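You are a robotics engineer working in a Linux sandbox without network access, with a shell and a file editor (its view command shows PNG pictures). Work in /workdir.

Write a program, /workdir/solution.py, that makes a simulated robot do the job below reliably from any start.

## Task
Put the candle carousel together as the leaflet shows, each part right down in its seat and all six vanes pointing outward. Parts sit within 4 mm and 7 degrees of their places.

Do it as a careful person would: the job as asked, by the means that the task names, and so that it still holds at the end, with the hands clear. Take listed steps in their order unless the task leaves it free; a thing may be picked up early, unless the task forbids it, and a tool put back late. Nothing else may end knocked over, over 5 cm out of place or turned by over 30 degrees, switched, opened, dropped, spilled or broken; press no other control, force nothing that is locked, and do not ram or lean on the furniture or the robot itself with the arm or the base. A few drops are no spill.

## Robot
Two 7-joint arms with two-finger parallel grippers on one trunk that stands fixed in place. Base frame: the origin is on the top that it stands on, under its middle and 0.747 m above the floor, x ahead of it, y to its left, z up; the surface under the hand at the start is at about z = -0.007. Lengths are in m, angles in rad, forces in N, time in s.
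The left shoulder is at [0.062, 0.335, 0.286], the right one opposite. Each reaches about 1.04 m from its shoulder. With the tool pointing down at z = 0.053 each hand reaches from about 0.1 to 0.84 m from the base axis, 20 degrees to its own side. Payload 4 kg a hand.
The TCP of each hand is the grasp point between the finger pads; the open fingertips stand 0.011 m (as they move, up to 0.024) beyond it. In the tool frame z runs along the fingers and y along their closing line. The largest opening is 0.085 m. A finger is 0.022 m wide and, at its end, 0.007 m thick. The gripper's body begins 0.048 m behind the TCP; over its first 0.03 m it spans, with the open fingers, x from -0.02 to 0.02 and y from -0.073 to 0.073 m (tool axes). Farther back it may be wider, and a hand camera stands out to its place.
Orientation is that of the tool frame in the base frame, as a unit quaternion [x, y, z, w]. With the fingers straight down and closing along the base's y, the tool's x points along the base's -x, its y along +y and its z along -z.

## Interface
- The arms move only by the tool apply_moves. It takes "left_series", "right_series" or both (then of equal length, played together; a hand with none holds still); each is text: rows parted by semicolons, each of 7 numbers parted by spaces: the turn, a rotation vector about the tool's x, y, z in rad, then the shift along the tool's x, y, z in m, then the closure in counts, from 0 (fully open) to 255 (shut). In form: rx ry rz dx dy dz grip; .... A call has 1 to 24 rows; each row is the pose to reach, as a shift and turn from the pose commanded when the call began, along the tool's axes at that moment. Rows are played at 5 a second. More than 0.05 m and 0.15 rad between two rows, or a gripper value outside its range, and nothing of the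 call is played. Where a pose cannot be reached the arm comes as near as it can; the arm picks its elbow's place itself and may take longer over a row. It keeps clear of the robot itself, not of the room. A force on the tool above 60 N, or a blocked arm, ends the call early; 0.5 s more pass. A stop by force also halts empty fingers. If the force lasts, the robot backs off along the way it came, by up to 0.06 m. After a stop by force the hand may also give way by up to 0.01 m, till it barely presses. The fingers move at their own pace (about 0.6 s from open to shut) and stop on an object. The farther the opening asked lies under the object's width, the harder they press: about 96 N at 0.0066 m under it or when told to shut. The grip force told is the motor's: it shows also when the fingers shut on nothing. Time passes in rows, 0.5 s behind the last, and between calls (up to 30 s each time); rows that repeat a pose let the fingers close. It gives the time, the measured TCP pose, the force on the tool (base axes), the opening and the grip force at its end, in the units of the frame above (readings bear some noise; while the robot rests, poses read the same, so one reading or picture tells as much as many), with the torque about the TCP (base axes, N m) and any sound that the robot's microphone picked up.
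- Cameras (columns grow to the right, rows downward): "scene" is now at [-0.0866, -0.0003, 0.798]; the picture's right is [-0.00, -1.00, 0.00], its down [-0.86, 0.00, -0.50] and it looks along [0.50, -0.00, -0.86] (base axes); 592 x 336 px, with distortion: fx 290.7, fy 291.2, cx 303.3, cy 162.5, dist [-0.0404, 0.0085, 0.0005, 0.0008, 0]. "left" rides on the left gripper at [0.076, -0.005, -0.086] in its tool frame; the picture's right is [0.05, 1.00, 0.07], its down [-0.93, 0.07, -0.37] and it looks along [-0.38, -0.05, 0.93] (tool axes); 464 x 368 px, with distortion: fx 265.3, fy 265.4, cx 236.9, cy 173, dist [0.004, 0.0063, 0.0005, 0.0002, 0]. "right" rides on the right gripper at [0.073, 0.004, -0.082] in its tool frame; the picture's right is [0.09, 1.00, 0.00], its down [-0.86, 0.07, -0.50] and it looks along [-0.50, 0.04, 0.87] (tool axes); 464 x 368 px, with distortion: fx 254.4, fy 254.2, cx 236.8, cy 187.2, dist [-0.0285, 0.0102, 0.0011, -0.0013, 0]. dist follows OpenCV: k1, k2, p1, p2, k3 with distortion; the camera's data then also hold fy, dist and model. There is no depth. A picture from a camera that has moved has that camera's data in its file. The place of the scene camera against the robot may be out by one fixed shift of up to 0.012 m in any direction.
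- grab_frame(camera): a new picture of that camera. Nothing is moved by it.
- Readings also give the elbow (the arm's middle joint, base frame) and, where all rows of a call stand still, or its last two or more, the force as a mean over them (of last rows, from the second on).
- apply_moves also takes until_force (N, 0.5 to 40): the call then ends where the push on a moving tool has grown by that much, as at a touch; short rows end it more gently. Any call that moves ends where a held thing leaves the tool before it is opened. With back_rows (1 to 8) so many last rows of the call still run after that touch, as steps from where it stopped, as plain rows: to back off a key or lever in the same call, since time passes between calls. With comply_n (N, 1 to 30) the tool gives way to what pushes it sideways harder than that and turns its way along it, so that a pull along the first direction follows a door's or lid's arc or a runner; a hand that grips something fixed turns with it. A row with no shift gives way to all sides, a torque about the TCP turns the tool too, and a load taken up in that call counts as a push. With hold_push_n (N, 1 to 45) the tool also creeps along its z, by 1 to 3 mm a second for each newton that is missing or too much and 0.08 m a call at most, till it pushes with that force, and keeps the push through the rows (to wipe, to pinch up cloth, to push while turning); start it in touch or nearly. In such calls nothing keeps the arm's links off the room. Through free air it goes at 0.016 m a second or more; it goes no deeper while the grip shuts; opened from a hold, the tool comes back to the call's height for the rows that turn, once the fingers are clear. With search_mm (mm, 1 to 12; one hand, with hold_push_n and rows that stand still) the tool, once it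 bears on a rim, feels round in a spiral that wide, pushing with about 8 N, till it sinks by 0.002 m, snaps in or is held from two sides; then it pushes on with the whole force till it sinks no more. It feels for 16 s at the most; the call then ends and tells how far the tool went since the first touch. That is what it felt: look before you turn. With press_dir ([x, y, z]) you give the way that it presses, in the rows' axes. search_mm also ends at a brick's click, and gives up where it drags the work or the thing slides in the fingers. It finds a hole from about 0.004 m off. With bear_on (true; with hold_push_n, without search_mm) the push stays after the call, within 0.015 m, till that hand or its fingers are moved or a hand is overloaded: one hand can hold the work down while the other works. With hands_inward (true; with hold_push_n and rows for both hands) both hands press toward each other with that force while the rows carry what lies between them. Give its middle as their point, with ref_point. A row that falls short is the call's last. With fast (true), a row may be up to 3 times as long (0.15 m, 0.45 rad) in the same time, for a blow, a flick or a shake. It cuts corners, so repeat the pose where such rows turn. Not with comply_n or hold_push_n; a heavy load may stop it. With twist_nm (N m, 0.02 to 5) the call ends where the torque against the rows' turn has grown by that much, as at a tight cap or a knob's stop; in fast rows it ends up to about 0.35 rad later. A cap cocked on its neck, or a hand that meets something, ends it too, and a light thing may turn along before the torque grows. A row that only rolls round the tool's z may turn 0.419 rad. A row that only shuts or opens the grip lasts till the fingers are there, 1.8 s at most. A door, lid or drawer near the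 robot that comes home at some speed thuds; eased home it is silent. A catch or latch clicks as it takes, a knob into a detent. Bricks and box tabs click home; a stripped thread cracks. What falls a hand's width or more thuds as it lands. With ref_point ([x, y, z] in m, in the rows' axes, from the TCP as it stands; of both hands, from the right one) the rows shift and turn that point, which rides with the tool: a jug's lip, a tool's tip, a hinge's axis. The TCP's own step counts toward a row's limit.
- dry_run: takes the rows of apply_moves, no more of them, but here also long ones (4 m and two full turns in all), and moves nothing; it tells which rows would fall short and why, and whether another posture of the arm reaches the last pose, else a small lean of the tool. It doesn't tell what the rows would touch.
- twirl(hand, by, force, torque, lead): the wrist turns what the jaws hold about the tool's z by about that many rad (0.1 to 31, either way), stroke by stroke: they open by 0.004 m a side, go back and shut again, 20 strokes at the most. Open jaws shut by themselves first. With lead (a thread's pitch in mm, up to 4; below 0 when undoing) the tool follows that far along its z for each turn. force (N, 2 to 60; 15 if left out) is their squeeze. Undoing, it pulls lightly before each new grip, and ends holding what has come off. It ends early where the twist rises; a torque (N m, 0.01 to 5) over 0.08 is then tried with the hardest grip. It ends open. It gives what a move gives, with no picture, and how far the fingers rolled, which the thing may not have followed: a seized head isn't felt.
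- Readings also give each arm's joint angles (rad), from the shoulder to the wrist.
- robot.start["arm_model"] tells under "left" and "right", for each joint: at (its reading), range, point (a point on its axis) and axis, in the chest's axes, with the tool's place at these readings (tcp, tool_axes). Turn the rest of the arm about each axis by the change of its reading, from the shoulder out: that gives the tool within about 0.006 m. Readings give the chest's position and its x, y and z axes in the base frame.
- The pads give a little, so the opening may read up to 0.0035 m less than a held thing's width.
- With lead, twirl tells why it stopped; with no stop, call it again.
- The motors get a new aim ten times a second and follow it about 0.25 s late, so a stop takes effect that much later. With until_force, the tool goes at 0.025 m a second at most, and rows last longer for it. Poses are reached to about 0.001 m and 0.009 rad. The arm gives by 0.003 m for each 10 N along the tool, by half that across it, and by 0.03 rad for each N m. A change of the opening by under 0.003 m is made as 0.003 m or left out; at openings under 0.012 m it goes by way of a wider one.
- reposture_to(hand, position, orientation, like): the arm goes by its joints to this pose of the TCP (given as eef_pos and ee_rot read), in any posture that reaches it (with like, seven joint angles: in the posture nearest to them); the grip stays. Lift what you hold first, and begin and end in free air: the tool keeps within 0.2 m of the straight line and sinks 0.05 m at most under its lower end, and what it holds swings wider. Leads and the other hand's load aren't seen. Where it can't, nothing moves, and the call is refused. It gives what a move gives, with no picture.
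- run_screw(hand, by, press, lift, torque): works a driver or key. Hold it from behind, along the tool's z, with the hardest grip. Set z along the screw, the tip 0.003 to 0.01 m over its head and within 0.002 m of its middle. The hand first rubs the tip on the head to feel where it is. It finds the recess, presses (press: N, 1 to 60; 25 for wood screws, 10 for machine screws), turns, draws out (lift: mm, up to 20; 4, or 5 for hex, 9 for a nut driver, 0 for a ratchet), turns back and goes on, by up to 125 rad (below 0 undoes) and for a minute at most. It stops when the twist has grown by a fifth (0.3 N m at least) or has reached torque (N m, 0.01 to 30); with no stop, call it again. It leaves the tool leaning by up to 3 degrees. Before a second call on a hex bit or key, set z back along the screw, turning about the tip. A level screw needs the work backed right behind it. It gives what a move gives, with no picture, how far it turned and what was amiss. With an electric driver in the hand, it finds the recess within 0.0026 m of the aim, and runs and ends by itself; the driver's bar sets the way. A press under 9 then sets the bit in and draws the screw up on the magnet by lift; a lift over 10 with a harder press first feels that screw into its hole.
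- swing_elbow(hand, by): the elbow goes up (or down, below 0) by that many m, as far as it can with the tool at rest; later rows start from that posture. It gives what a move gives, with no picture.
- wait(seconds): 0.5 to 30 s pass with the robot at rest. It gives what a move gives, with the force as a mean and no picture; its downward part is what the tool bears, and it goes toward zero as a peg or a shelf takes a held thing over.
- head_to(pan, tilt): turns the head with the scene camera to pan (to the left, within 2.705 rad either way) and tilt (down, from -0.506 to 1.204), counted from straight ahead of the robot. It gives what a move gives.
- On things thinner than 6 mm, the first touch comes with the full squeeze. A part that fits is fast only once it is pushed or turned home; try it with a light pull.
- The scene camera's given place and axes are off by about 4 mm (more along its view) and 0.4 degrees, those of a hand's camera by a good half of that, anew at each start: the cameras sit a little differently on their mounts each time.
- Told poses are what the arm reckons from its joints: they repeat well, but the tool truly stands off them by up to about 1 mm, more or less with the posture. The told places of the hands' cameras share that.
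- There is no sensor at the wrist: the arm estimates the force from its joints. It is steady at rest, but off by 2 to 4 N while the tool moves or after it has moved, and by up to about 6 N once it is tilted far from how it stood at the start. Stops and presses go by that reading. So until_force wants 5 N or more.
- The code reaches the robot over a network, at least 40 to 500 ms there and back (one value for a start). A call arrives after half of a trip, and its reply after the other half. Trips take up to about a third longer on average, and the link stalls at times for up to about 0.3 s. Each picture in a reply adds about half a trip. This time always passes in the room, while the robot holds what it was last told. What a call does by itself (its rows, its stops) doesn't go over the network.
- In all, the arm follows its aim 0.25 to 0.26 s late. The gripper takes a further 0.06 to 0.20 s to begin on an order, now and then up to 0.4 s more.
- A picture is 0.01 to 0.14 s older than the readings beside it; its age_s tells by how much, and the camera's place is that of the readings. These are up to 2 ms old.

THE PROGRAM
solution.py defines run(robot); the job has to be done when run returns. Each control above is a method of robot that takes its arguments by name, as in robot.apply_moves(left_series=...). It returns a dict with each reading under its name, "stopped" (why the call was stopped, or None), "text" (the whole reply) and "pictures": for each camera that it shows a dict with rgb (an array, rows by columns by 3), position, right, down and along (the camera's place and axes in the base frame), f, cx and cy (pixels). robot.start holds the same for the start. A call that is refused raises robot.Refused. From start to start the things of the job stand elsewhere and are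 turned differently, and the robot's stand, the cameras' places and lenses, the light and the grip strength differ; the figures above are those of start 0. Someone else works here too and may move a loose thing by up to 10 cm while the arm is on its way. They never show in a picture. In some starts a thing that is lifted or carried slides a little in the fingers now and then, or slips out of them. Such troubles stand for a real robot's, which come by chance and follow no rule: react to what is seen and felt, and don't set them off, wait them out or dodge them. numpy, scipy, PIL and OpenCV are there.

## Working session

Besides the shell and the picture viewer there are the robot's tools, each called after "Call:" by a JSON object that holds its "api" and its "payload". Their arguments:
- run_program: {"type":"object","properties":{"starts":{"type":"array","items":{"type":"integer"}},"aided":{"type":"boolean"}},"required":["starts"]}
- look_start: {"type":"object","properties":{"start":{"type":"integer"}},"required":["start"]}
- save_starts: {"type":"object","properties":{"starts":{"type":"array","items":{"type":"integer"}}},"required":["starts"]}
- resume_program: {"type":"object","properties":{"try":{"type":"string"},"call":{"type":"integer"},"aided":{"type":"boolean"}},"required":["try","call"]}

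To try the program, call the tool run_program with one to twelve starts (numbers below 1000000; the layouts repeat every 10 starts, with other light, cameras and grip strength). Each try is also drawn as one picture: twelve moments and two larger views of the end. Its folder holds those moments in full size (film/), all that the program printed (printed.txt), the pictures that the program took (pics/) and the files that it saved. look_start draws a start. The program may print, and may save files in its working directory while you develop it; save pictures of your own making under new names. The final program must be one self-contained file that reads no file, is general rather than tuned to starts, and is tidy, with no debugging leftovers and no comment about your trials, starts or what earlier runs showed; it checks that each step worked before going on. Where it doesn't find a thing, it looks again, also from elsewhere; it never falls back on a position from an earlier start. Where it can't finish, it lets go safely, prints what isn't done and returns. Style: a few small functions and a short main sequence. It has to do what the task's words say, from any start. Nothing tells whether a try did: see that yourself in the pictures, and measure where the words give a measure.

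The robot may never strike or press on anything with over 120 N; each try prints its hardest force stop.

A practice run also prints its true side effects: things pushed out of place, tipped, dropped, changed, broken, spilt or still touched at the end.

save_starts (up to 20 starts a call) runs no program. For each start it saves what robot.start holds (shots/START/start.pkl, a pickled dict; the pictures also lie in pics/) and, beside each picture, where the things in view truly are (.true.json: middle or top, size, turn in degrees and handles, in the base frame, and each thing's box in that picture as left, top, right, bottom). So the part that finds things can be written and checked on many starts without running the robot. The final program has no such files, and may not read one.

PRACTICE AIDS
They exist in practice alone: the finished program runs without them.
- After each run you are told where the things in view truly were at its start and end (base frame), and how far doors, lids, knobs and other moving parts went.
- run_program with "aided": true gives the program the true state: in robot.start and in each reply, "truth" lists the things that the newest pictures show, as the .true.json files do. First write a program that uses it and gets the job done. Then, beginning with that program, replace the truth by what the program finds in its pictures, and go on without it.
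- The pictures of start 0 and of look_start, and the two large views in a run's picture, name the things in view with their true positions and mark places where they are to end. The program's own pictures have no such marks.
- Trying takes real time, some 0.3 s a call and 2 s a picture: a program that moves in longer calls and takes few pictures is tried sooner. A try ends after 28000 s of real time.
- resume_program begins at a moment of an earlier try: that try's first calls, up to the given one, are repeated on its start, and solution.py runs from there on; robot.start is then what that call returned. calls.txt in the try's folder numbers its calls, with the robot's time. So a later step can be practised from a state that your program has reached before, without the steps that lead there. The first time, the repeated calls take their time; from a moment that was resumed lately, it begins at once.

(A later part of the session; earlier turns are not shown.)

```bash
cd /workdir && cat src/70_job.py
```

```text
# ---------------------------------------------------------------- what is where

STANDING, FREE = (3, 3, 0.7, 0, 0, 4), (3, 3, 1, 2, 2, 4)

# In the leaflet's order: what carries each part, its seats there (mm), and how far it slides down into them.
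Seating = collections.namedtuple("Seating", "carrier seats stroke")
ON_PEGS = Seating("turntable", [pose((x, y, 7.6)) for x, y in PEGS], 9.6)
SEATINGS = {
    "turntable": Seating("base", [pose((0, 0, 20.2))], 20.8),
    "fir": ON_PEGS, "snowman": ON_PEGS,
    "candle": Seating("base", [pose((x, y, 19.2)) for x, y in CUPS], 12.2),
    "post": Seating("base", [pose((x, y, 17.5)) for x, y in SOCKETS], 13.5),
    "beam": Seating("base", [pose((0, 0, 130))], 42.5),
    "hub": Seating("beam", [yawed(a, (0, 0, 23.5)) for a in around(24)[:4]], 19),
    "vane": Seating("hub", [yawed(a) @ pose((19.18, 0, 24.8)) for a in around(6)], 15.5),
}


class Scene:
    """The model of the table: all things on it, and which seat each seated part has."""

    def __init__(self):
        self.things, self.seated, self.size, self.table = fixtures(), {}, 1.0, -0.007

    def named(self, name):
        return [b for b in self.things if b.name == name]

    def besides(self, body):
        return [b for b in self.things if b is not body]

    def riders(self, body):
        return [b for b in self.seated if SEATINGS[b.name].carrier == body.name]

    def loose(self):
        return [b for b in self.things if b.name in SEATINGS and b not in self.seated]

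    def undone(self):
        done = collections.Counter(b.name for b in self.seated)
        return [name for name in SEATINGS for _ in range(KINDS[name].count - done[name])]

    def free_seats(self, name):
        taken = [index for b, index in self.seated.items() if SEATINGS[b.name] is SEATINGS[name]]
        return [index for index in range(len(SEATINGS[name].seats)) if index not in taken]

    def seat_pose(self, name, index):
        seat = SEATINGS[name].seats[index]
        return self.named(SEATINGS[name].carrier)[0].T @ pose(seat[:3, 3] * MM * self.size, turn_of(seat))

    def shift(self, body, T):
        """Moves the model of a body, with all that is seated on it."""
        for part in self.riders(body):
            self.shift(part, T @ inv(body.T) @ part.T)
        body.T = T

    def measure(self, body, views, least=0.25):
        """Corrects the pose of the base or of a seated part; tells whether it is there."""
        others, plain = self.besides(body), body.posed(body.T)
        jumped = nudged(plain, nearest(views, body), others)
        play = (2, 2, 0.5, 1, 1, 3) if body.name in ("hub", "vane") else STANDING
        supports = [fit(b, views, play, others, reaches=(4, 3, 3, 2, 2, 2)) - doubt for b, doubt in ((plain, 0), (jumped, 0.08))]
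        dev_fit("seated" if least < 0.25 else "carrier", (plain, jumped)[np.argmax(supports)], body.T, views[-1], max(supports), supports[0])  # dev
        if max(supports) <= least:
            return False
        best = (plain, jumped)[np.argmax(supports)]
        if body.name == "turntable":
            best.T = spun(body.posed(unspun(best.T, body.T)), nearest(views, body), others)
            dev_fit("pegs", body.posed(best.T), body.T, views[-1], 0, 0)  # dev
        self.shift(body, best.T)
        return True

    def trace_hub(self, hub, view):
        """Finds how the hub has turned, and which of its holes have the vanes."""
        self.shift(hub, spun(hub, view, self.besides(hub)))
        if self.riders(hub):
            vanes = np.vstack([hub.local(b.world(b.shape.marks)) for b in self.riders(hub)])
            poses = hub.T @ spins(6)
            self.shift(hub, poses[share([tint(view, "pale")], moved(poses, vanes)).argmax()])

    def trace_base(self, base, spots, views):
        """Finds the base again after it was moved, with all that is seated on it."""
        start, trials = base.T, []
        rough = next(guesses(base.posed(pose()), spots, [tint(v, "wood") for v in views], 1), start)
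        for turn in np.radians(range(-80, 90, 20)):
            self.shift(base, yawed(yaw_of(start) + turn, rough[:3, 3]))
            trial = nudged(base, nearest(views, base), self.besides(base), stride=3)
            trials.append((fit(trial, views, STANDING, self.besides(base)), trial.T))
        print("trace", rough[:3, 3], np.round([t[0] for t in trials], 2))  # dev
        self.shift(base, max(trials, key=lambda t: t[0])[1])
        if not self.measure(base, views, least=0.3):
            self.shift(base, start)
            raise Trouble("the base is not found")

    def resemblance(self, body, view):
        return likeness(body, [tint(view, KINDS[body.name].colour, self.besides(body))])

    def measure_loose(self, part, views):
        before = part.T
        support = fit(part, views, FREE if part.name == "vane" else STANDING, self.things)
        like = self.resemblance(part, views[-1])
        dev_fit("approach", part, before, views[-1], support, like)  # dev
        least = max(0.5 - like, 0.35 * (part.name == "vane"))
        check(like > 0.05 and support > least, f"the {part.name} is not where it was seen")
        if KINDS[part.name].symmetry == 36:
            part.T = unspun(part.T, before)

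    def missed_in(self, view):
        """The loose parts that the view should show and does not."""
        near = [b for b in self.loose() if np.linalg.norm((b.at - view.hand.at)[:2]) < 0.2]
        clear = [b for b in near if view.shows(b.world(b.shape.cloud(-1, 0)), self.besides(b)).mean() > 0.7]
        return [b for b in clear if self.resemblance(b, view) < 0.05 and fit(b.posed(b.T), [view], STANDING) < 0.25]


# ---------------------------------------------------------------- the job

# The camera's places for a look over the table.
SURVEY = [(0.45, -0.42), (0.68, -0.4), (0.68, -0.17), (0.48, -0.18), (0.42, 0.06), (0.24, 0.14), (0.22, -0.1)]

# For each attempt at a part, how far the camera's places are shifted for another look.
RETRIES = [(0, 0), (0, 0)] + [(-0.05, 0.05), (0, -0.06), (-0.06, -0.03), (0, 0.06), (0, 0)] * 2

# Offsets (mm) at which a part that has landed on a rim is tried again; the first is along the camera's view.
PROBES = [(0, 0), (1.2, 0), (-1.2, 0), (2.4, 0), (-2.4, 0), (0, 1.2), (0, -1.2)]


class Job:
    """Takes the parts to their seats. `load` is the part in the hand, `in_hand` its pose in the tool frame."""

    def __init__(self, robot):
        self.arm, self.scene = Arm(robot), Scene()
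        self.load, self.failed, self.wary = None, [], True

    def above_all(self, T):
        """The pose raised until the hand and its load pass over every part, and straightened as the wrist needs."""
        top = max([self.scene.table + 0.16] + [b.top for b in self.scene.seated])
        points = hand_shape(0, camera=True).corners
        if self.load:
            points = np.vstack([points, moved(self.in_hand, self.load.shape.corners * self.load.size)])
        for leaned in (straightened(T, share) for share in np.linspace(0, 1, 11)):
            over = within_reach(raised(leaned, max(0, top + 0.035 - moved(leaned, points)[:, 2].min())))
            if joints(over[None])[0, 5] < 1.88:
                break
        return over

    def watch(self, stopped):
        self.feel_load()
        check(not stopped, "the hand met something on its way")

    def cross_to(self, goal):
        """Goes up and across until the hand is over a pose, or as near to that as it can."""
        arm = self.arm
        for go, T in ((arm.move, arm.aim), (functools.partial(arm.swing, lifted=self.above_all), goal)):
            if apart(self.above_all(T), arm.aim) > 0.01:
                self.watch(go(self.above_all(T)))

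    def travel(self, goal):
        """Goes up, across and down to a pose."""
        self.cross_to(goal)
        check(apart(self.above_all(goal), self.arm.T) < 0.02, "the hand does not get over its goal")
        self.watch(self.arm.move(goal, step=0.012))
        check(apart(goal, self.arm.T) < 0.02, "the hand does not get down to its goal")

    def feel_load(self):
        if self.load and self.arm.gap < 0.6 * self.hold.width * MM:
            self.load = None
            raise Trouble("it slipped out of the fingers")

    def look(self):
        """A new view, which also tells how the load now sits in the hand."""
        self.feel_load()
        view = self.arm.look()
        if self.load:
            self.load.T = self.tracker.locate(view)
            self.in_hand, view.held = inv(view.hand.T) @ self.load.T, [self.load.posed(self.load.T)]
            dev_save("in hand", self.load)  # dev
        return view

    def look_around(self):
        """A new view, in which the parts nearby must still be in their places."""
        view = self.look()
        print(*[f"MISSED {b.name} p{DEV['n']}" for b in self.scene.missed_in(view)])  # dev
        check(self.load or not self.wary or not self.scene.missed_in(view), "a part has been moved")
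        return view

    def look_down_at(self, goal):
        """A view from travelling height over the goal, with the fingers straight down."""
        self.cross_to(straightened(goal, 1))
        return self.look_around()

    def survey(self, offset):
        arm, views = self.arm, []
        arm.move(within_reach(raised(self.above_all(arm.aim), 0.06)))
        if not self.load:
            arm.jaws(0.085)
        for x, y in np.add(SURVEY, offset):
            self.cross_to(arm.aimed((x, y, 0.48), (x, y, 0)))
            views.append(self.look())
        return views

    def calibrate(self, base):
        """Measures the parts' size, the table's height and the camera's mount on close views of the base."""
        views, trials = [], []
        for twist, pitch, height in ((-1.4, 0.5, 0.11), (-0.1, 0.1, 0.2), (1.1, -0.15, 0.15), (2.3, 0.5, 0.11)):
            self.travel(yawed(twist, base.at + UP * height) @ FINGERS_DOWN @ pose(turn=(0, pitch, 0)))
            views.append(self.look())
        for turn in around(6)[:3]:
            trial = base.posed(base.T @ yawed(turn))
            fit(trial, views, (9, 9, 3, 0, 0, 9), reaches=range(24, 8, -2))
            for _ in range(3):
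                support = fit(trial, views, (9, 9, 9, 0, 0, 5), reaches=np.repeat((10, 8, 6, 4, 3, 2), 2), calibrate=True)
                trials.append((support, trial.posed(trial.T), self.arm.mount.copy()))
                self.arm.mount[:] = np.eye(4)
        support, base, mount = max(trials, key=lambda t: t[0])
        print("calibrated", np.round([t[0] for t in trials], 2), round(base.size, 3), base.at / MM)  # dev
        check(support > 0.45, "the base is not where it was seen")
        self.scene.size, self.scene.table, self.arm.mount[:] = base.size, base.at[2], mount
        self.scene.things.append(base)

    def take_stock(self, offset):
        """Looks over the whole table and finds the base and all that is loose."""
        scene, views = self.scene, self.survey(offset)
        spots = table_spots(views, scene.table)
        if not scene.named("base"):
            found = find("base", scene.size, spots, views, fixtures())
            check(found, "the base is not found")
            self.calibrate(found[0])
            spots[:, 2] = scene.table
        elif not scene.measure(scene.named("base")[0], views, least=0.3):
            scene.trace_base(scene.named("base")[0], spots, views)
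        for hub in set(scene.named("hub")) & set(scene.seated):
            if not scene.measure(hub, views, least=0.3):
                scene.trace_hub(hub, nearest(views, hub))
        scene.things = [b for b in scene.things if b in scene.seated or b is self.load or b.name in ("robot", "base")]
        for name, kind in KINDS.items():
            missing = kind.count - len(scene.named(name))
            if missing > 0:
                scene.things += find(name, 1.0 if name == "leaflet" else scene.size, spots, views, scene.things, missing)
        for hub in set(scene.named("hub")) - {self.load, *scene.seated}:
            hub.T = right_way_up(hub, views, scene.besides(hub))

    def choose(self, parts, holds, goals):
        """The best plan for any of the parts; one on its side goes first, as it needs most room at its seat."""
        plans = [best_plan(b, holds, goals, self.scene.besides(b), self.scene.table, self.failed) for b in parts]
        print("  plan", np.round([p.cost for p in plans], 1))  # dev
        return min((p for p in plans if p.part), key=lambda p: p.cost + 25 * abs(p.part.T[2, 2]), default=None)

    def reach_for(self, plan):
        """Brings the open fingers around the part, measuring it on the way."""
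        arm, scene, part = self.arm, self.scene, plan.part
        goal = part.T @ plan.tool
        self.failed.append(goal)
        views = [self.look_down_at(goal)]
        scene.measure_loose(part, views)
        arm.closure = int(255 * (1 - (plan.hold.width * part.size + 16) / 85.2))
        self.travel(pose(way_out(goal) * (part.top + 0.045 - goal[2, 3])) @ part.T @ plan.tool)
        scene.measure_loose(part, views + [self.look_around()])
        goal = part.T @ plan.tool
        check(not arm.move(goal, until_force=6), "the fingers met something on their way down")
        check(apart(goal, arm.T) < 2.5 * MM, "the hand does not reach it")

    def grip(self, plan):
        """Shuts the fingers, measures how the part sits in them, and lifts it."""
        arm, part, width = self.arm, plan.part, plan.hold.width * MM * plan.part.size
        arm.jaws(0)
        print("  gap", arm.gap, round(width, 4), plan.hold)  # dev
        if abs(arm.gap - width) > 3.5 * MM:
            arm.jaws(max(arm.gap, width) + 0.012)
            raise Trouble("the fingers did not get it")
        self.failed.pop()
        view = arm.look()
        side = view.hand.T[:3, 1]
        part.T = pose(side * (side @ (view.hand.T - part.T @ plan.tool)[:3, 3])) @ part.T
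        before = part.T  # dev
        others = self.scene.besides(part)
        fit(part, [view], (0.7, 0.3, 0.4, 0.3, 0.3, 0.7), others, view.hand.T @ pose(UP * 0.01), reaches=(4, 3, 2, 2))
        dev_fit("gripped", part, before, view, 0, 0, arm.T)  # dev
        self.load, self.in_hand, self.home = part, inv(view.hand.T) @ part.T, part.T
        self.tracker, self.hold = Tracker(part, view, others), plan.hold
        arm.move(raised(arm.aim, 0.025), step=0.008)

    def pick(self, name):
        """Takes up a part for one of its free seats or, if no grasp suits any, to lay it down anew."""
        scene, free = self.scene, self.scene.free_seats(name)
        parts = [b for b in scene.loose() if b.name == name]
        check(parts, "none is found")
        plan = self.choose(parts, HOLDS[name], [scene.seat_pose(name, i) for i in free])
        if not plan:
            return self.pick_to_lay_down(parts)
        self.reach_for(plan)
        self.grip(plan)
        self.seat, self.spin = free[plan.goal], plan.spin

    def pick_to_lay_down(self, parts):
        """Takes up a part to lay it on a better face in a free spot or, failing that, where that can be done next."""
        part, spot = parts[0], free_spot(self.survey((0, 0)), self.scene.table, self.scene.things)
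        holds = HOLDS[part.name] + ROUGH_HOLDS.get(part.name, [])
        homes = layings(part, spot, LAYINGS.get(part.name, [-UP]))
        plan = self.choose(parts, holds, homes)
        if not plan:
            others, table = self.scene.besides(part), self.scene.table
            homes = [T for T in layings(part, spot, [(1, 0, 0) if part.name == "hub" else -part.T[2, :3]])
                     if best_plan(part.posed(T), holds, homes, others, table, []).cost < 25]
            plan = homes and self.choose([part], holds, homes)
        check(plan, "there is no room to take it")
        self.reach_for(plan)
        self.grip(plan)
        self.seat, self.home = None, homes[plan.goal] @ plan.spin

    def carrying(self, T, height=0.0):
        """The tool pose that holds the load at some height over a pose."""
        return raised(T, height) @ inv(self.in_hand)

    def push(self, seat):
        """Lowers the load gently, and firmly on the last bit; tells how far above the seat it stops."""
        heights = np.arange((self.arm.aim @ self.in_hand - seat)[2, 3], 3 * MM, -MM)
        self.arm.follow([self.carrying(seat, height) for height in (*heights, -7 * MM)], until_force=7)
        self.feel_load()
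        return (self.arm.T @ self.in_hand - seat)[2, 3]

    def sink(self, seat):
        """Lowers the load into a seat, feeling around wherever it lands on a rim; tells if it got there."""
        arm, level, turn = self.arm, np.inf, 0
        while turn < len(PROBES):
            aim = pose(moved(yawed(yaw_of(arm.aim)), np.r_[PROBES[turn], 0] * MM)) @ seat
            if turn:
                arm.follow([raised(arm.aim, 3 * MM), self.carrying(aim, level + 3 * MM)])
            short = self.push(aim)
            print("  PUSH", self.load.name, turn, ((arm.T @ self.in_hand - seat)[:3, 3] / MM).round(1))  # dev
            if short < 3 * MM:
                return short > -4.5 * MM
            if short < level - 2 * MM:
                seat, level, turn = aim, short, 0
            turn += 1
        return level < 5 * MM

    def let_go(self):
        arm, self.load = self.arm, None
        arm.jaws(arm.gap + self.hold.slack * MM)
        arm.move(pose(way_out(arm.aim) * 0.03) @ arm.aim, step=0.01)
        arm.move(self.above_all(arm.aim))
        arm.jaws(0.085)

    def set_down(self):
        self.travel(self.carrying(self.home, 0.035))
        self.arm.move(self.carrying(self.home), until_force=7)
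        self.let_go()

    def put_back(self):
        """Sets the load down, so that another grasp is tried next."""
        if self.seat is not None:
            self.failed.append(self.carrying(self.target()))
        self.set_down()

    def target(self):
        return self.scene.seat_pose(self.load.name, self.seat) @ self.spin

    def line_up(self, carrier, height):
        """Measures the load and what will carry it in one view, and holds the load over its seat."""
        for _ in range(4):
            self.scene.measure(carrier, [self.look()])
            before = self.arm.aim
            self.arm.move(self.carrying(self.target(), height), until_force=7)
            if apart(before, self.arm.aim) < 1.5 * MM:
                return

    def place(self):
        if self.seat is None:
            self.set_down()
            raise Trouble("it had to be laid down anew")
        scene, seating = self.scene, SEATINGS[self.load.name]
        stroke = seating.stroke * MM * scene.size
        view = self.look_down_at(self.carrying(self.target()))
        for name in dict.fromkeys(["base", seating.carrier]):
            check(scene.measure(scene.named(name)[0], [view]), f"the {name} is not where it was seen")
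        self.travel(self.carrying(self.target(), stroke + 0.03))
        for _ in range(3):
            self.line_up(scene.named(seating.carrier)[0], stroke + 0.006)
            if self.sink(self.target()):
                self.load.T, scene.seated[self.load] = self.target(), self.seat
                return self.let_go()
            self.arm.move(raised(self.arm.aim, stroke + 0.02), step=0.008)
        self.put_back()
        raise Trouble("it does not go down into its seat")

    def confirm(self, part):
        """Looks whether the part has stayed in its seat, if need be from other sides."""
        for twist in (yaw_of(self.arm.aim), 0, -1.3, 1.3):
            view = self.look_down_at(yawed(twist, self.arm.aim[:3, 3]) @ FINGERS_DOWN)
            if self.scene.measure(part, [view], least=0.2):
                return
        del self.scene.seated[part]
        raise Trouble("it did not stay in its seat")

    def mount(self, name):
        """Seats one part; after any trouble it looks over the table anew and tries again."""
        for attempt, offset in enumerate(RETRIES):
            print("==", name, self.arm.reply["clock"])  # dev
            try:
                self.wary = not attempt
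                if self.load and attempt % 3 == 2:
                    self.put_back()
                if attempt or not self.scene.named("base"):
                    self.take_stock(offset)
                if not self.load:
                    self.pick(name)
                part = self.load
                self.place()
                self.wary = False
                return self.confirm(part)
            except Trouble as trouble:
                print(f"{name}: {trouble}")
        raise Trouble(f"the {name} could not be seated")

    def withdraw(self):
        """Sets down what the hand still holds and takes it clear."""
        if self.load:
            with contextlib.suppress(Trouble):
                self.set_down()
        self.arm.move(within_reach(raised(self.above_all(self.arm.aim), 0.08)))
        self.arm.look()  # dev


def run(robot):
    park_left_hand(robot)
    job = Job(robot)
    try:
        for name in job.scene.undone():
            job.mount(name)
    except Trouble as trouble:
        print(f"Stopped: {trouble}. Not in place: {', '.join(job.scene.undone())}.")
    job.withdraw()
```

```bash
cd /workdir && cat src/20_models.py src/40_search.py
```

```text
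# ---------------------------------------------------------------- the parts (mm)

SOCKETS = [(74.8, 0), (-74.8, 0)]
CUPS = [(38.39 * a, 66.49 * b) for a in (1, -1) for b in (1, -1)]
PEGS = [(31.55, 0), (-31.55, 0)]
SLOTS = (np.arange(6) - 2.5) * 53.74


def turned(*pieces):
    return [lathe(*profile) for profile in pieces]


def base_shape():
    solids = [lathe((0, 103.56), (16.1, 103.56), sides=6), lathe((14, 9.6), (19.8, 9.6)),
              lathe((14, 3), (40, 3), (41, 2), sides=12)]
    solids += [lathe((14, 14.57), (30.6, 14.57), x=x, y=y) for x, y in SOCKETS]
    solids += [lathe((14, r), (z, r), x=x, y=y) for x, y in CUPS for z, r in ((31.4, 9.75), (19.1, 16.4))]
    return Shape(solids, [ring(10.42, 30.6, *s) for s in SOCKETS] + [ring(6.9, 31.4, *c) for c in CUPS])


def hub_shape():
    hole = ring(4.15 * 2 ** 0.5, 24.8, x=19.18, sides=4, phase=np.pi / 4)
    return Shape([lathe((0, 32.1), (24.8, 32.1), sides=6, phase=np.pi / 6)],
                 [ring(4.08, 24.8, sides=16)] + [moved(yawed(a), hole) for a in around(6)], [ring(4.08, 0, sides=16)])


def vane_shape():
    blade = np.vstack([box([x], (-w, w), (-1.2, 1.2)) for x, w in ((27.9, 8.5), (88.2, 22.1), (99.7, 16.2))])
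    return Shape([box((-4.8, 30.5), (-4.8, 4.8), (0, 11.3)), box((-3.85, 3.85), (-3.85, 3.85), (-14.7, 2)),
                  moved(pose((0, 0, 5.65), (0.436, 0, 0)), blade)])


PEG_SOLIDS = [lathe((7.5, 2.9), (15.8, 2.9), (17.2, 1.9), x=x, sides=12) for x, _ in PEGS]
SHAPES = {
    "base": base_shape(), "hub": hub_shape(), "vane": vane_shape(), "pegs": Shape(PEG_SOLIDS),
    "turntable": Shape([lathe((0, 48.1), (7.6, 48.1), sides=48)] + PEG_SOLIDS
                       + turned([(6, 7.7), (28.2, 7.7), (33.2, 5.75)], [(28, 5.75), (135, 5.75)],
                                [(133, 3.85), (150.3, 3.85), (152.3, 2.6)])),
    "fir": Shape(turned([(0, 12.4), (13.1, 12.4)], [(12.1, 13.8), (25.8, 7)], [(25.3, 10.9), (39.4, 4.6)],
                        [(38.9, 9.1), (60.1, 0.3)])),
    "snowman": Shape(turned([(0, 12.7), (12.6, 12.7)],
                            [(12.1, 4.1), (15.7, 8.9), (20.7, 11.7), (26.8, 11.7), (31.8, 8.9), (35.4, 4.1)],
                            [(34.3, 4.1), (38.4, 7.7), (41.9, 8.4), (47.5, 6.4)],
                            [(47, 9.3), (48.5, 9.3)], [(47.5, 5.9), (57.3, 5.9)])),
    "candle": Shape(turned([(0, 5.8), (1, 6.4), (62, 6.4), (65, 4), (66.5, 0.5)])),
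    "post": Shape(turned([(0, 9), (0.5, 9.45), (23.5, 9.45), (28, 6.7)], [(27.8, 6.7), (32, 9.3), (37.5, 6.7)],
                         [(37, 6.7), (60, 8.3), (87, 7.9), (99.8, 6.2)], [(99.3, 6.2), (105, 8.9), (113.6, 8.9)],
                         [(113, 3.7), (127, 3.7), (128.4, 2.6)])),
    "beam": Shape([box((-90.2, 90.2), (-12.5, 12.5), (0, 11.1))],
                  [ring(6.3, 11.1)] + [ring(4.12, 11.1, *s, sides=16) for s in SOCKETS]),
    "rack": Shape([box((-15.1, 32.6), (-153.6, 153.6), (0, 7.2))]
                  + [box((-8.6, 8.6), (y - 8.6, y + 8.6), (5, 22.2)) for y in SLOTS]),
    "leaflet": Shape([np.vstack([box((-12, 0), (-210, 210), [0]), box((-160, -148), (-210, 210), [255])])]),
}

# Colour, number, rotational symmetry, the least score of a match, and the directions that can point down at rest.
Kind = collections.namedtuple("Kind", "colour count symmetry least downs")
KINDS = {
    "robot": Kind("white", 0, 1, 0, []),
    "base": Kind("wood", 1, 2, 0.15, [-UP]),
    "leaflet": Kind("white", 1, 1, 0.08, [-UP]),
    "turntable": Kind("pale", 1, 36, 0.25, [-UP, (0.95, 0, 0.3)]),
    "vane": Kind("pale", 6, 1, 0.22, [(0.05, 0, -1), (0.2, 0.41, -0.89), (0.08, -0.42, 0.9), (-0.16, 0.98, -0.07)]),
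    "rack": Kind("wood", 1, 1, 0.15, [-UP]),
    "beam": Kind("wood", 1, 2, 0.25, [-UP, (0, 1, 0)]),
    "hub": Kind("wood", 1, 6, 0.25, [-UP, (1, 0, 0)]),
    "candle": Kind("red", 4, 36, 0.12, [-UP, (1, 0, 0)]),
    "post": Kind("wood", 2, 36, 0.18, [-UP, (1, 0, 0.01)]),
    "fir": Kind("green", 1, 36, 0.05, [-UP, (0.98, 0, 0.17)]),
    "snowman": Kind("white", 1, 36, 0.18, [-UP, (1, 0, 0.06)]),
}


def fingertip(gap):
    """How far the fingertips stand beyond the TCP at this opening."""
    return (24 - 13 * (gap / 0.085) ** 2) * MM


def way_out(T):
    """The direction along the pads in which a hand at this pose leaves: up, or back if it is rolled over."""
    side, along = T[:3, 1], T[:3, 2]
    return unit(UP - side * side[2] - along * side[2] ** 2)


@functools.lru_cache(None)
def hand_shape(gap_mm, camera=False):
    g, tip = gap_mm / 2, fingertip(gap_mm * MM) / MM
    joint = np.array([62 + g / 6, -64 - g / 2])
    finger = [np.vstack([box((-11.5, 11.5), (g, g + 7), (tip - 39, tip)), box((-8, 8), [g + 14], (tip - 39, tip - 5))]),
              np.vstack([box((-19.5, 19.5), (g, g + 15), (tip - 37, tip - 48)), box((-20, 20), (4, 21), [-85])]),
              np.vstack([box((-8, 8), (g + 10, g + 32), [tip - 43]), box((-8, 8), [joint[0] + 4], joint[1] + [-7, 7])])]
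    palm = np.vstack([box((-15, 15), (-24, 24), [-48]), box((-16, 16), (-43, 43), (-75, -100))])
    cameras = [box((60, 108), (-25, 25), (-72, -115)), box((35, 75), (-12, 12), (-100, -140)),
               box((35, 72), (-47, 47), (-138, -168))]
    return Shape([s * [1, side, 1] for s in finger for side in (1, -1)] + cameras * camera
                 + [palm, lathe((-97, 40), (-330, 54), sides=12), box((-60, -25), (-20, 20), (-82, -122))])


def fixtures():
    """The robot's own trunk and arm bases."""
    trunk = Shape([lathe((0, 56), (120, 56)), box((-60, 90), (-38, 38), (90, 190)), box((-120, 15), (-35, 35), (190, 700))])
    stand = Shape([lathe((0, 52), (340, 52))])
    return [Body(trunk, pose(), name="robot")] + [Body(stand, pose((0.06, y, 0)), name="robot") for y in (0.33, -0.33)]
# ---------------------------------------------------------------- finding by colour and shape

# log(red / green), log(blue / green) and a fifth of the log brightness, each less that of the grey gripper
COLOURS = {"table": [(-0.29, 0.12, 0.26), (-0.16, 0.22, 0.26), (-0.08, 0.28, 0.26), (-0.14, 0.08, 0.26),
                     (-0.14, 0.04, 0.02), (-0.05, 0.12, 0.02)],
           "green": [(-0.48, -0.35, 0.06)], "white": [(0.01, -0.02, 0.29), (0.01, -0.02, 0.14)],
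           "red": [(0.9, 0.15, 0.09), (0.82, -0.28, 0.09), (1.3, 0.3, 0.12)],
           "pale": [(0.12, -0.21, 0.32), (0.08, -0.32, 0.22)], "wood": [(0.35, -0.28, 0.22), (0.34, -0.4, 0.1)]}


def tint(view, colour, known=()):
    """For each pixel, how surely it has the colour and how much it counts beside the known things."""
    logs = np.log(np.float32(view.rgb) + 10) @ np.float32([[1, 0, 1 / 15], [-1, -1, 1 / 15], [0, 1, 1 / 15]])
    logs -= np.median(logs[ndimage.binary_erosion(view.cover(view.hand, 0), iterations=8)], 0)
    near = {name: np.min([cv2.subtract(logs, (*c, 0)) ** 2 @ np.ones(3, np.float32) for c in shades], 0) ** -2
            for name, shades in COLOURS.items()}
    sure = near[colour] / sum(near.values())
    weight = 1 - np.float32(np.any([view.cover(body, 3) for body in (view.hand, *view.held)], 0))
    if colour == "white":
        weight *= np.clip((logs[..., 2] - 0.13) / 0.06, 0.1, 1)
    for body in known:
        cover = view.cover(body, 1)
        sure[cover] *= sure[cover] * (KINDS[body.name].colour != colour)
        weight[cover] *= 0.25 + 0.75 * sure[cover]
    return view, np.dstack([sure * weight, weight])


def sample(view, layers, points):
    """Mean of the layers over each row of points."""
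    uv = np.rint(view.project(points)).astype(np.int32)
    height, width = layers.shape[:2]
    padded = np.pad(layers, ((1, 1), (1, 1), (0, 0)))
    return padded[np.clip(uv[..., 1], -1, height) + 1, np.clip(uv[..., 0], -1, width) + 1].mean(1)


def share(tints, points, unseen=0):
    """For each row of points, the share of the colour among what the views show there."""
    sure, seen = sum(sample(*t, points) for t in tints).T
    return (sure + 0.3 * unseen) / (seen + 0.3)


def likeness(body, tints):
    """How fully the body's silhouettes have its colour, less how much of it lies around them."""
    sums = np.zeros((2, 2))
    for view, layers in tints:
        inside, near, far = (view.cover(body, grow) for grow in (0, 1, 5))
        sums += [layers[part].sum(0) / (part.sum() + 20) for part in (inside, far & ~near)]
    return sums[0, 0] / (sums[0, 1] + 0.1) - (sums[1, 0] + 0.1) / (sums[1, 1] + 0.1)


def bare_table(views, height):
    """A grid of points 5 mm apart at the table's height, and which of them show the bare top."""
    grid = np.dstack(np.meshgrid(np.arange(-0.1, 1.1, 5 * MM), np.arange(-0.8, 0.6, 5 * MM), height))
    blue = share([tint(v, "table") for v in views], grid.reshape(-1, 1, 3)).reshape(grid.shape[:2]) > 0.6
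    labels, _ = ndimage.label(ndimage.binary_opening(blue, iterations=2))
    return grid, np.uint8(labels == 1 + np.bincount(labels.ravel(), minlength=2)[1:].argmax())


def table_spots(views, height):
    grid, bare = bare_table(views, height)
    check(bare.any(), "the table is not found")
    return grid[cv2.fillConvexPoly(bare, cv2.convexHull(cv2.findNonZero(bare)), 1) > 0]


def free_spot(views, height, known):
    """The spot in easy reach that has the most bare table around it."""
    grid, bare = bare_table(views, height)
    for body in known:
        cells = (body.world(body.shape.corners) - grid[0, 0])[:, :2] / (5 * MM)
        cv2.fillConvexPoly(bare, cv2.convexHull(np.int32(cells)), 0)
    handy = (abs(np.linalg.norm((grid - SHOULDER)[..., :2], axis=2) - 0.5) < 0.12) & (grid[..., 0] > 0.27)
    return grid[handy][ndimage.distance_transform_edt(bare)[handy].argmax()]


def resting(name, size, down):
    """The pose of a part on the plane z = 0, with its middle over the origin and one of its directions down."""
    T = aligning(unit(np.array(down)), -UP)
    x, y, _ = moved(T, SHAPES[name].cloud(-1, 0)).mean(0)
    return pose(np.multiply((x, y, moved(T, SHAPES[name].corners)[:, 2].min()), -size)) @ T


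def rest_poses(name, size):
    """The ways a part can rest on the table; the first of a vane is in the rack."""
    return [raised(resting(name, size, down), 8.6 * MM * size * (name == "vane" and k == 0))
            for k, down in enumerate(KINDS[name].downs)]


def guesses(body, spots, tints, count):
    """The likeliest poses, apart from each other, of a body that rests as it does now."""
    width = max(2 * MM, 0.02 * np.ptp(body.shape.corners))
    core, rim = body.shape.cloud(-1, 0), body.shape.cloud(width, 3 * width)
    core, rim = body.world(core[:150]), body.world(rim[~body.shape.hides(rim, body.local(UP))][:150])

    def ranked(poses, points):
        score = share(tints, moved(poses, core[:points])) - 0.6 * share(tints, moved(poses, rim[:points]), 1)
        return poses[np.argsort(-score)]

    places = spots[share(tints, (spots + core.mean(0))[:, None]) > 0.25]
    turns = around(36)[:36 // KINDS[body.name].symmetry if body.T[2, 2] > 0.999 else 36]
    poses = placings(places[::1 + len(places) * len(turns) // 30000], turns)
    poses = ranked(ranked(poses, 12)[:2500], 80)
    nearby = placings(box(*[(-4, -2, 0, 2, 4)] * 2, [0]) * width / 2, np.radians([-6, -3, 0, 3, 6]))
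    for _ in range(count):
        if len(poses):
            yield ranked(poses[0] @ nearby, 150)[0] @ body.T
            poses = poses[np.linalg.norm(poses[:, :2, 3] - poses[0, :2, 3], axis=1) > 0.02]


def find(name, size, spots, views, known, count=1):
    """The best matches for a part among all that is not known yet."""
    tints, found = [tint(v, KINDS[name].colour, known) for v in views], []
    reaches = (10, 7) * (np.ptp(SHAPES[name].corners) > 0.17).item() + (5, 4, 3, 2)
    for rest in rest_poses(name, size):
        for T in guesses(Body(SHAPES[name], rest, size, name), spots, tints, 1 if name == "base" else 2 * count + 1):
            for turn in around(24)[:{"base": 12, "hub": 4}.get(name, 1)]:
                body = Body(SHAPES[name], T @ yawed(turn), size, name)
                support = fit(body, views, (4, 4, 1, 0, 0, 5), known, reaches=reaches)
                body.dbg = (likeness(body, tints), support)  # dev
                found.append((likeness(body, tints) * support ** 0.5, body))
    best = []
    for score, body in sorted(found, key=lambda f: -f[0]):
        if score > KINDS[name].least and not any(overlap(body, other) for other in best + list(known)):
            best.append(body)
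    print("found", name, *[f"{(b.at / MM).round()}{np.round(b.dbg, 2)}{np.degrees(np.arccos(b.T[2, 2].clip(-1, 1))):.0f}" for b in best[:count + 1]])  # dev
    return best[:count]


def right_way_up(hub, views, others):
    """The hub's pose or that pose turned over, by which face shows the holes for the vanes."""
    over = hub.T @ pose(UP * hub.shape.corners[:, 2].max() * hub.size, (np.pi, 0, 0))
    return max(hub.T, over, key=lambda T: evidence(hub.posed(T), views, others))


def overlap(one, other):
    return (other.distance(one.world(one.shape.cloud(-1, 0))) < 2 * MM).mean() > 0.15 or (
        one.name == other.name and np.linalg.norm((one.middle - other.middle)[:2]) < 0.012)
```

```bash
cd /workdir && cat src/30_vision.py src/60_plan.py
```

```text
# ---------------------------------------------------------------- measuring by outlines

FAINT = 0.04


def camera_pose(picture):
    axes = np.array([picture["right"], picture["down"], picture["along"]]).T
    return pose(picture["position"], Rotation.from_matrix(axes).as_rotvec())


class View:
    """A picture of the hand's camera. `mount` corrects the camera's stated pose."""

    def __init__(self, picture, mount, hand):
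        self.rgb, self.stated, self.mount, self.hand = picture["rgb"], camera_pose(picture), mount, hand
        self.held = []
        self.focal = np.array([picture["f"], picture.get("fy", picture["f"])])
        self.centre = np.array([picture["cx"], picture["cy"]])
        self.dist = picture.get("dist", np.zeros(5))
        mix = np.float32([[0.3, 0.5, 0.2], [0.6, 0, -0.6], [0.35, -0.7, 0.35]])
        fine = cv2.resize(np.float32(self.rgb) @ mix.T, None, fx=2, fy=2, interpolation=cv2.INTER_CUBIC)
        fine = cv2.GaussianBlur(fine, (0, 0), 1.0)
        gx, gy = (cv2.Sobel(fine, -1, *d, scale=0.25) for d in ((1, 0), (0, 1)))
        light = cv2.GaussianBlur(fine[..., 0], (0, 0), 10) + 40
        self.slopes = np.dstack([(a * b).sum(2) / light ** 2 for a, b in ((gx, gx), (gx, gy), (gy, gy))])

    @property
    def T(self):
        return self.stated @ self.mount

    @property
    def eye(self):
        return self.T[:3, 3]

    def project(self, points):
        q = moved(inv(self.T), points)
        x, y = (np.clip(q[..., k] / np.maximum(q[..., 2], 1e-4), -1.6, 1.6) for k in (0, 1))
        k1, k2, p1, p2 = self.dist[:4]
        r = x * x + y * y
        gain = 1 + k1 * r + k2 * r * r + 2 * (p1 * y + p2 * x)
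        return np.stack([x * gain + p2 * r, y * gain + p1 * r], -1) * self.focal + self.centre

    def shows(self, points, others=()):
        """Which points lie in the picture with nothing in front of them."""
        uv = self.project(points)
        seen = ((uv > 3) & (uv < np.array(self.rgb.shape[1::-1]) - 4)).all(1)
        for body in (self.hand, *self.held, *others):
            bounds = self.project(body.world(body.shape.corners))
            near = seen & ((uv > bounds.min(0)) & (uv < bounds.max(0))).all(1)
            if near.any():
                seen[near] = ~body.hides(points[near], self.eye)
        return seen

    def cover(self, body, grow):
        """The pixels that a body takes up, with a border."""
        mask = np.zeros(self.rgb.shape[:2], np.uint8)
        for corners in map(body.world, body.shape.solids):
            if ((corners - self.eye) @ self.T[:3, 2]).min() > 0:
                cv2.fillConvexPoly(mask, cv2.convexHull(np.int32(self.project(corners).round())), 1)
        return cv2.dilate(mask, None, iterations=grow) > 0

    def outline(self, body, others=()):
        """A body's visible edge points, their normals in the picture and the pixels per metre."""
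        index = body.shape.outline(body.local(self.eye))
        index = index[self.shows(body.world(body.shape.marks[index]), [b for b in others if b is not body])]
        points = body.world(body.shape.marks[index])
        gain = (self.project(points[:, None] + 1e-5 * np.eye(3)) - self.project(points)[:, None]) / 1e-5
        along = np.einsum("nk,nkj->nj", body.shape.along[index] @ body.T[:3, :3].T, gain)
        return points, unit(along[:, ::-1] * [1, -1]), gain

    def contrast(self, uv, normal):
        """Strength of the edges across `normal` (n, 2) at the pixels `uv` (n, m, 2)."""
        xx, xy, yy = cv2.remap(self.slopes, np.float32(uv * 2 + 0.5), None, cv2.INTER_LINEAR).transpose(2, 0, 1)
        a, b = np.float32(normal.T[:, :, None])
        across = np.maximum(a * a * xx + 2 * a * b * xy + b * b * yy, 0)
        return np.maximum(np.sqrt(across) - np.sqrt(np.maximum(xx + yy - across, 0)), 0)

    def edginess(self, uv, normal):
        """For m placings `uv` (m, n, 2) of n outline points, how surely each lies on an edge (n, m)."""
        square = self.contrast(uv.swapaxes(0, 1), normal) ** 2
        return square / (square + FAINT ** 2)

    def nearest_edges(self, uv, normal, reach):
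        """Distance in pixels from each point to the best edge along its normal, and its weight."""
        steps = np.arange(-reach - 0.5, reach + 0.6, 0.5)
        s = self.contrast(uv[:, None] + steps[:, None] * normal[:, None], normal)
        peaks = (s[:, 1:-1] > s[:, :-2]) & (s[:, 1:-1] >= s[:, 2:])
        best = (peaks * s[:, 1:-1] * np.exp(-2 * (steps[1:-1] / reach) ** 2)).argmax(1)
        before, top, after = (s[np.arange(len(s)), best + k] for k in range(3))
        shift = 0.25 * (after - before) / np.maximum(2 * top - before - after, 1e-6)
        return steps[best + 1] + np.clip(shift, -0.5, 0.5), peaks.any(1) * top ** 2 / (top ** 2 + FAINT ** 2)


def nearest(views, body):
    return min(views, key=lambda view: np.linalg.norm(view.eye - body.at))


def fit(body, views, play, others=(), axes=None, reaches=(6, 4, 3, 2, 2), calibrate=False):
    """Moves the body until its outline lies on the edges in the views; gives the share that does.

    `play` tells how far it may be off: three shifts (mm) and three turns (degrees) in the frame
    `axes`. With `calibrate`, its size and the camera's mount are fitted as well.
    """
    axes = pose(body.at) if axes is None else axes
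    spread = 1e-8 + np.r_[np.multiply(play[:3], MM), np.radians(play[3:]),
                          calibrate * np.array([0.05] + [3 * MM] * 3 + [0.006] * 3),
                          [0.3 * MM * (len(views) > 1)] * (3 * len(views))]
    state = np.zeros(len(spread))
    for reach in reaches:
        matrix, pull, support = np.diag(spread ** -2), -state / spread ** 2, [[0]]
        for k, view in enumerate(views):
            points, normal, gain = view.outline(body, others)
            if len(points) < 8:
                continue
            wobble = slice(13 + 3 * k, 16 + 3 * k)
            miss, weight = view.nearest_edges(view.project(points + state[wobble]), normal, reach)
            weight = weight / (1 + (miss / (0.4 * reach)) ** 2) ** 2
            g = np.einsum("nkj,nj->nk", gain, normal)
            J = np.zeros((len(miss), len(spread)))
            J[:, :3], J[:, 3:6] = g @ axes[:3, :3], np.cross(points - axes[:3, 3], g) @ axes[:3, :3]
            J[:, 6], J[:, wobble] = ((points - body.at) * g).sum(1), g
            J[:, 7:10], J[:, 10:13] = -g @ view.T[:3, :3], np.cross(g, points - view.eye) @ view.T[:3, :3]
            matrix, pull = matrix + J.T @ (J * weight[:, None]), pull + J.T @ (weight * miss)
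            support.append(weight)
        step = np.linalg.solve(matrix, pull)
        state += step
        body.T = axes @ pose(step[:3], step[3:6]) @ inv(axes) @ body.T
        if calibrate:
            body.size *= 1 + step[6]
            views[0].mount[:] = views[0].mount @ pose(step[7:10], step[10:13])
    return np.concatenate(support).mean()


def planar(axes, steps):
    """Motions in the plane of `axes`, from rows of two shifts (mm) and a turn (degrees)."""
    motions = np.tile(np.eye(4), (len(steps), 1, 1))
    motions[:, :3, :3] = Rotation.from_rotvec(np.radians(steps) * UP).as_matrix()
    motions[:, :2, 3] = steps[:, :2] * MM
    return axes @ motions @ inv(axes)


def nudged(body, view, others, stride=1):
    """The body at the best of all poses nearby on the same level."""
    points, normal, _ = (a[::1 + len(a) // 150] for a in view.outline(body, others))
    if not len(points):
        return body.posed(body.T)
    motions = planar(pose(body.at), box(range(-10, 11), range(-10, 11), range(-12, 13)) * [stride, stride, 1])
    return body.posed(motions[view.edginess(view.project(moved(motions, points)), normal).sum(0).argmax()] @ body.T)


def spun(body, view, others):
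    """The pose of the turntable or the hub, turned to where the view shows its pegs or its holes."""
    shape = SHAPES["pegs"] if body.name == "turntable" else body.shape

    def edges(turn):
        trial = body.posed(body.T @ yawed(turn))
        points, normal, _ = view.outline(Body(shape, trial.T, body.size), others + [trial])
        return view.edginess(view.project(points)[None], normal) if len(points) else np.zeros(0)

    def score(turn):
        found = edges(turn)
        return found.sum() / (len(found) + 8) - min(0.23 * abs(turn), 0.08)

    return body.T @ yawed(max(np.radians(range(-90, 90)), key=score) if len(edges(0)) > 15 else 0)


def evidence(body, views, others):
    """By how much more of the body's outline lies on edges in the views than chance would have it."""
    outlines = [(view, *view.outline(body, others)) for view in views]
    return sum((view.nearest_edges(view.project(points), normal, 2)[1] - 0.2).sum()
               for view, points, normal, _ in outlines if len(points))


class Tracker:
    """Follows a part that may slide between the pads, from the view in which it was gripped."""

    def __init__(self, part, view, others):
        self.T, self.hand = part.T, view.hand.T
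        self.points, self.normal, _ = (a[::1 + len(a) // 200] for a in view.outline(part))
        if len(self.points):
            miss, weight = view.nearest_edges(view.project(self.points), self.normal, 3)
            seen = view.shows(self.points, others)
            self.miss, self.weight = (miss * seen)[:, None] * self.normal, np.where(seen, weight, 0.6)

    def locate(self, view):
        carry, side = view.hand.T @ inv(self.hand), view.hand.T[:3, 1]
        if len(self.points) < 20:
            return carry @ self.T
        axes, down = view.hand.T @ pose(UP * 0.012), -way_out(view.hand.T)
        axes[:3, :3] = np.c_[np.cross(down, side), down, side]

        def scores(steps):
            edges = view.edginess(view.project(moved(planar(axes, steps) @ carry, self.points)) + self.miss, self.normal)
            return self.weight @ edges / (self.weight @ self.weight + 1) - abs(steps) @ [0.01, 0.003, 0.01]

        slide = np.zeros(3)
        for steps in (box(range(-8, 9), range(-2, 19), range(-20, 21)), box(*[np.linspace(-1, 1, 11)] * 3)):
            slide = slide + steps[scores(slide + steps).argmax()]
        if scores(slide[None])[0] < scores(box((-0.4, 0, 0.4), (-0.4, 0, 0.4), [0])).max() + 0.03:
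            slide = np.zeros(3)
        dev_track(slide, scores(np.array([0 * slide, slide])))  # dev
        return planar(axes, slide[None])[0] @ carry @ self.T
# ---------------------------------------------------------------- choosing a grasp

# Where the pads take each part (mm), its width there, how far the fingertips reach past that point, how far
# they open to let go, and how the hand is turned about the part's z and then about its x (degrees).
Hold = collections.namedtuple("Hold", "point width reach slack yaw roll", defaults=(8, 0, 0))


def sideways(z, width, reach, slack):
    return [Hold((0, 0, z), width, reach, slack, yaw, 90) for yaw in (90, -90)]


HOLDS = {
    "turntable": [Hold((0, 0, 112), 11.5, 16, 28), Hold((0, 0, 60), 11.5, 14, 28), *sideways(75, 11.5, 4, 28)],
    "fir": [Hold((0, 0, 12), 26.5, 6), Hold((0, 0, 12), 26.5, 3.5), *sideways(17, 26.5, 8, 8)],
    "snowman": [Hold((0, 0, 12), 24.6, 6), Hold((0, 0, 12), 24.6, 3.5), *sideways(17, 24.6, 8, 8)],
    "candle": [Hold((0, 0, 42), 12.8, 16, 16), *sideways(44, 12.8, 4, 16)],
    "post": [Hold((0, 0, 90), 17, 18, 16), *sideways(72, 16, 6, 16)],
    "beam": [Hold((x, 0, 5.5), 25, 3.5, 20) for x in (0, -30, 30, -55, 55)],
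    "hub": [Hold((0, 0, 14), 55.6, 9, 28, 90)],
    "vane": [Hold((x, 0, 5.6), width, 3.6, 8, yaw, roll) for yaw in (0, 180)
             for x, width, roll in ((13, 9.6, 0), (24, 11.3, 90), (24, 11.3, -90))],
}
# Holds that are good for carrying a part but not for seating it.
ROUGH_HOLDS = {
    "beam": [Hold((0, 0, 5.5), 11.1, -3, roll=roll) for roll in (90, -90)],
    "hub": [Hold((0, 0, 12.4), width, 5, yaw=yaw, roll=roll) for roll in (0, 180) for width, yaw in ((64.2, 0), (55.6, 90))],
    "vane": [Hold((0, 0, -7), 7.7, 5, yaw=yaw, roll=180) for yaw in (90, -90)]
    + [Hold((16, 0, 5.6), 12.4, 3.6, roll=roll) for roll in np.degrees(around(16))],
}
# What may point down when a part is let go, so that it settles the right way up or at least on its side.
LAYINGS = {
    "beam": [-UP, (0, 0.7, -0.7), (0, 0.8, -0.6)],
    "hub": [-UP, (0.4, 0, -0.9), (0.7, 0, -0.7)],
    "vane": [(0.1, 0.35, -0.93), (0.05, 0.65, -0.76), (-0.1, 1, 0), (0, 1, 0.15), (0.1, 1, 0.3)],
}
TOO_COSTLY = 40
Plan = collections.namedtuple("Plan", "cost part tool hold goal spin", defaults=[TOO_COSTLY] + [None] * 5)


class Room:
    """A map of the heights around a place, for judging how near the hand comes to things."""

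    def __init__(self, centre, bodies, table):
        self.centre, self.tall = centre, [b for b in bodies if b.name in ("robot", "leaflet")]
        tops = [np.full((800, 800), table + 2.2 * MM, np.float32)]
        solids = [b.world(s) for b in bodies for s in b.shape.solids if b not in self.tall]
        for corners in sorted(solids, key=lambda c: c[:, 2].max()):
            cv2.fillConvexPoly(tops[0], cv2.convexHull(self.cells(corners)), corners[:, 2].max())
        for grow in (2, 2, 4, 6, 10):
            tops.append(cv2.dilate(tops[-1], cv2.getStructuringElement(cv2.MORPH_ELLIPSE, (2 * grow + 1,) * 2)))
        self.tops = np.dstack(tops)

    def cells(self, points):
        return np.int32((points[:, :2] - self.centre[:2]) / MM + 400.5)

    def crowding(self, hand, T, forearm):
        points, few = (np.vstack([moved(T, hand.skin(spacing)), forearm]) for spacing in (6 * MM, 0.04))
        (x, y), z = self.cells(points).clip(0, 799).T, points[:, 2]
        headroom = np.minimum(0.2 * (z - z.min()) - 1.5 * MM, 8 * MM)
        gaps = np.array([body.distance(few).min() for body in self.tall])
        return (((z - headroom)[:, None] < self.tops[y, x]).any(0) @ [50, 3, 1.5, 0.8, 0.3, 0.1]
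                + sum(8 * np.maximum(1 - gaps / 0.05, 0) ** 2 + 50 * (gaps < 0)))

    def costs(self, gap_mm, poses, failed):
        """For each tool pose, how awkward it is to come down to it; poses like the failed ones cost more."""
        tilt = np.arccos(-poses[:, 2, 2].clip(-1, 1))
        cost = tilt + 2 * np.clip(tilt - 0.8, 0, 0.5)
        cost += strain(poses) + 0.2 * (strain(raised(poses, 0.06)) + strain(within_reach(raised(poses, 0.18))))
        for T in failed:
            cost += 5 * np.exp(-(((poses - T) * [1, 1, 1, 20]) ** 2).sum((1, 2)))
        hand, forearms = hand_shape(round(gap_mm), camera=True), forearm_points(poses)
        for k in np.flatnonzero(cost < TOO_COSTLY):
            cost[k] += self.crowding(hand, poses[k], forearms[k])
        return cost


def grasps_on(part, holds):
    """Tool poses in the part's frame that hold it; earlier holds cost less."""
    for pitch, (rank, hold) in itertools.product(sorted(np.radians(range(-60, 61, 10)), key=abs), enumerate(holds)):
        floor = hold.width / 2 if hold.roll % 180 else abs(hold.point[2])
        lift = max(0, hold.reach * np.cos(pitch) + 11.5 * abs(np.sin(pitch)) + 2 - floor)
        tool = (pose(np.multiply(hold.point, MM * part.size), np.radians((hold.roll, 0, 0)))
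                @ yawed(np.radians(180 + hold.yaw), UP * lift * MM) @ FINGERS_DOWN @ pose(turn=(0, pitch, 0))
                @ pose(UP * (hold.reach * MM - fingertip(hold.width * MM))))
        if min(Body(hand_shape(round(hold.width + 3), camera=True), tool).distance(part.shape.marks[::5] * part.size)) > 0:
            yield min(1.5 * rank, 4), tool, hold


def best_plan(part, holds, goals, bodies, table, failed):
    """The roomiest way to take a part from where it lies to one of the goal poses."""
    turns = spins(KINDS[part.name].symmetry)
    ends, best = np.vstack([goal @ turns for goal in goals]), Plan()
    here, there = Room(part.at, bodies, table), Room(goals[0][:3, 3], bodies, table)
    for cost, tool, hold in grasps_on(part, holds):
        taking = cost + here.costs(hold.width + 16, part.T @ turns @ tool, failed)
        if taking.min() < best.cost:
            total = taking.min() + there.costs(hold.width + hold.slack, ends @ tool, failed) + 8 * (1 - ends[:, 2, 2])
            first, (goal, last) = turns[taking.argmin()], divmod(total.argmin(), len(turns))
            if total.min() < best.cost:
                best = Plan(total.min(), part, first @ tool, hold, goal, turns[last] @ inv(first))
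    return best


def layings(part, spot, downs):
    """Poses of a part just over a spot on the table, with one of its directions pointing down."""
    return np.vstack([placings([spot + UP * 2 * MM], around(12)) @ resting(part.name, part.size, down) for down in downs])
```

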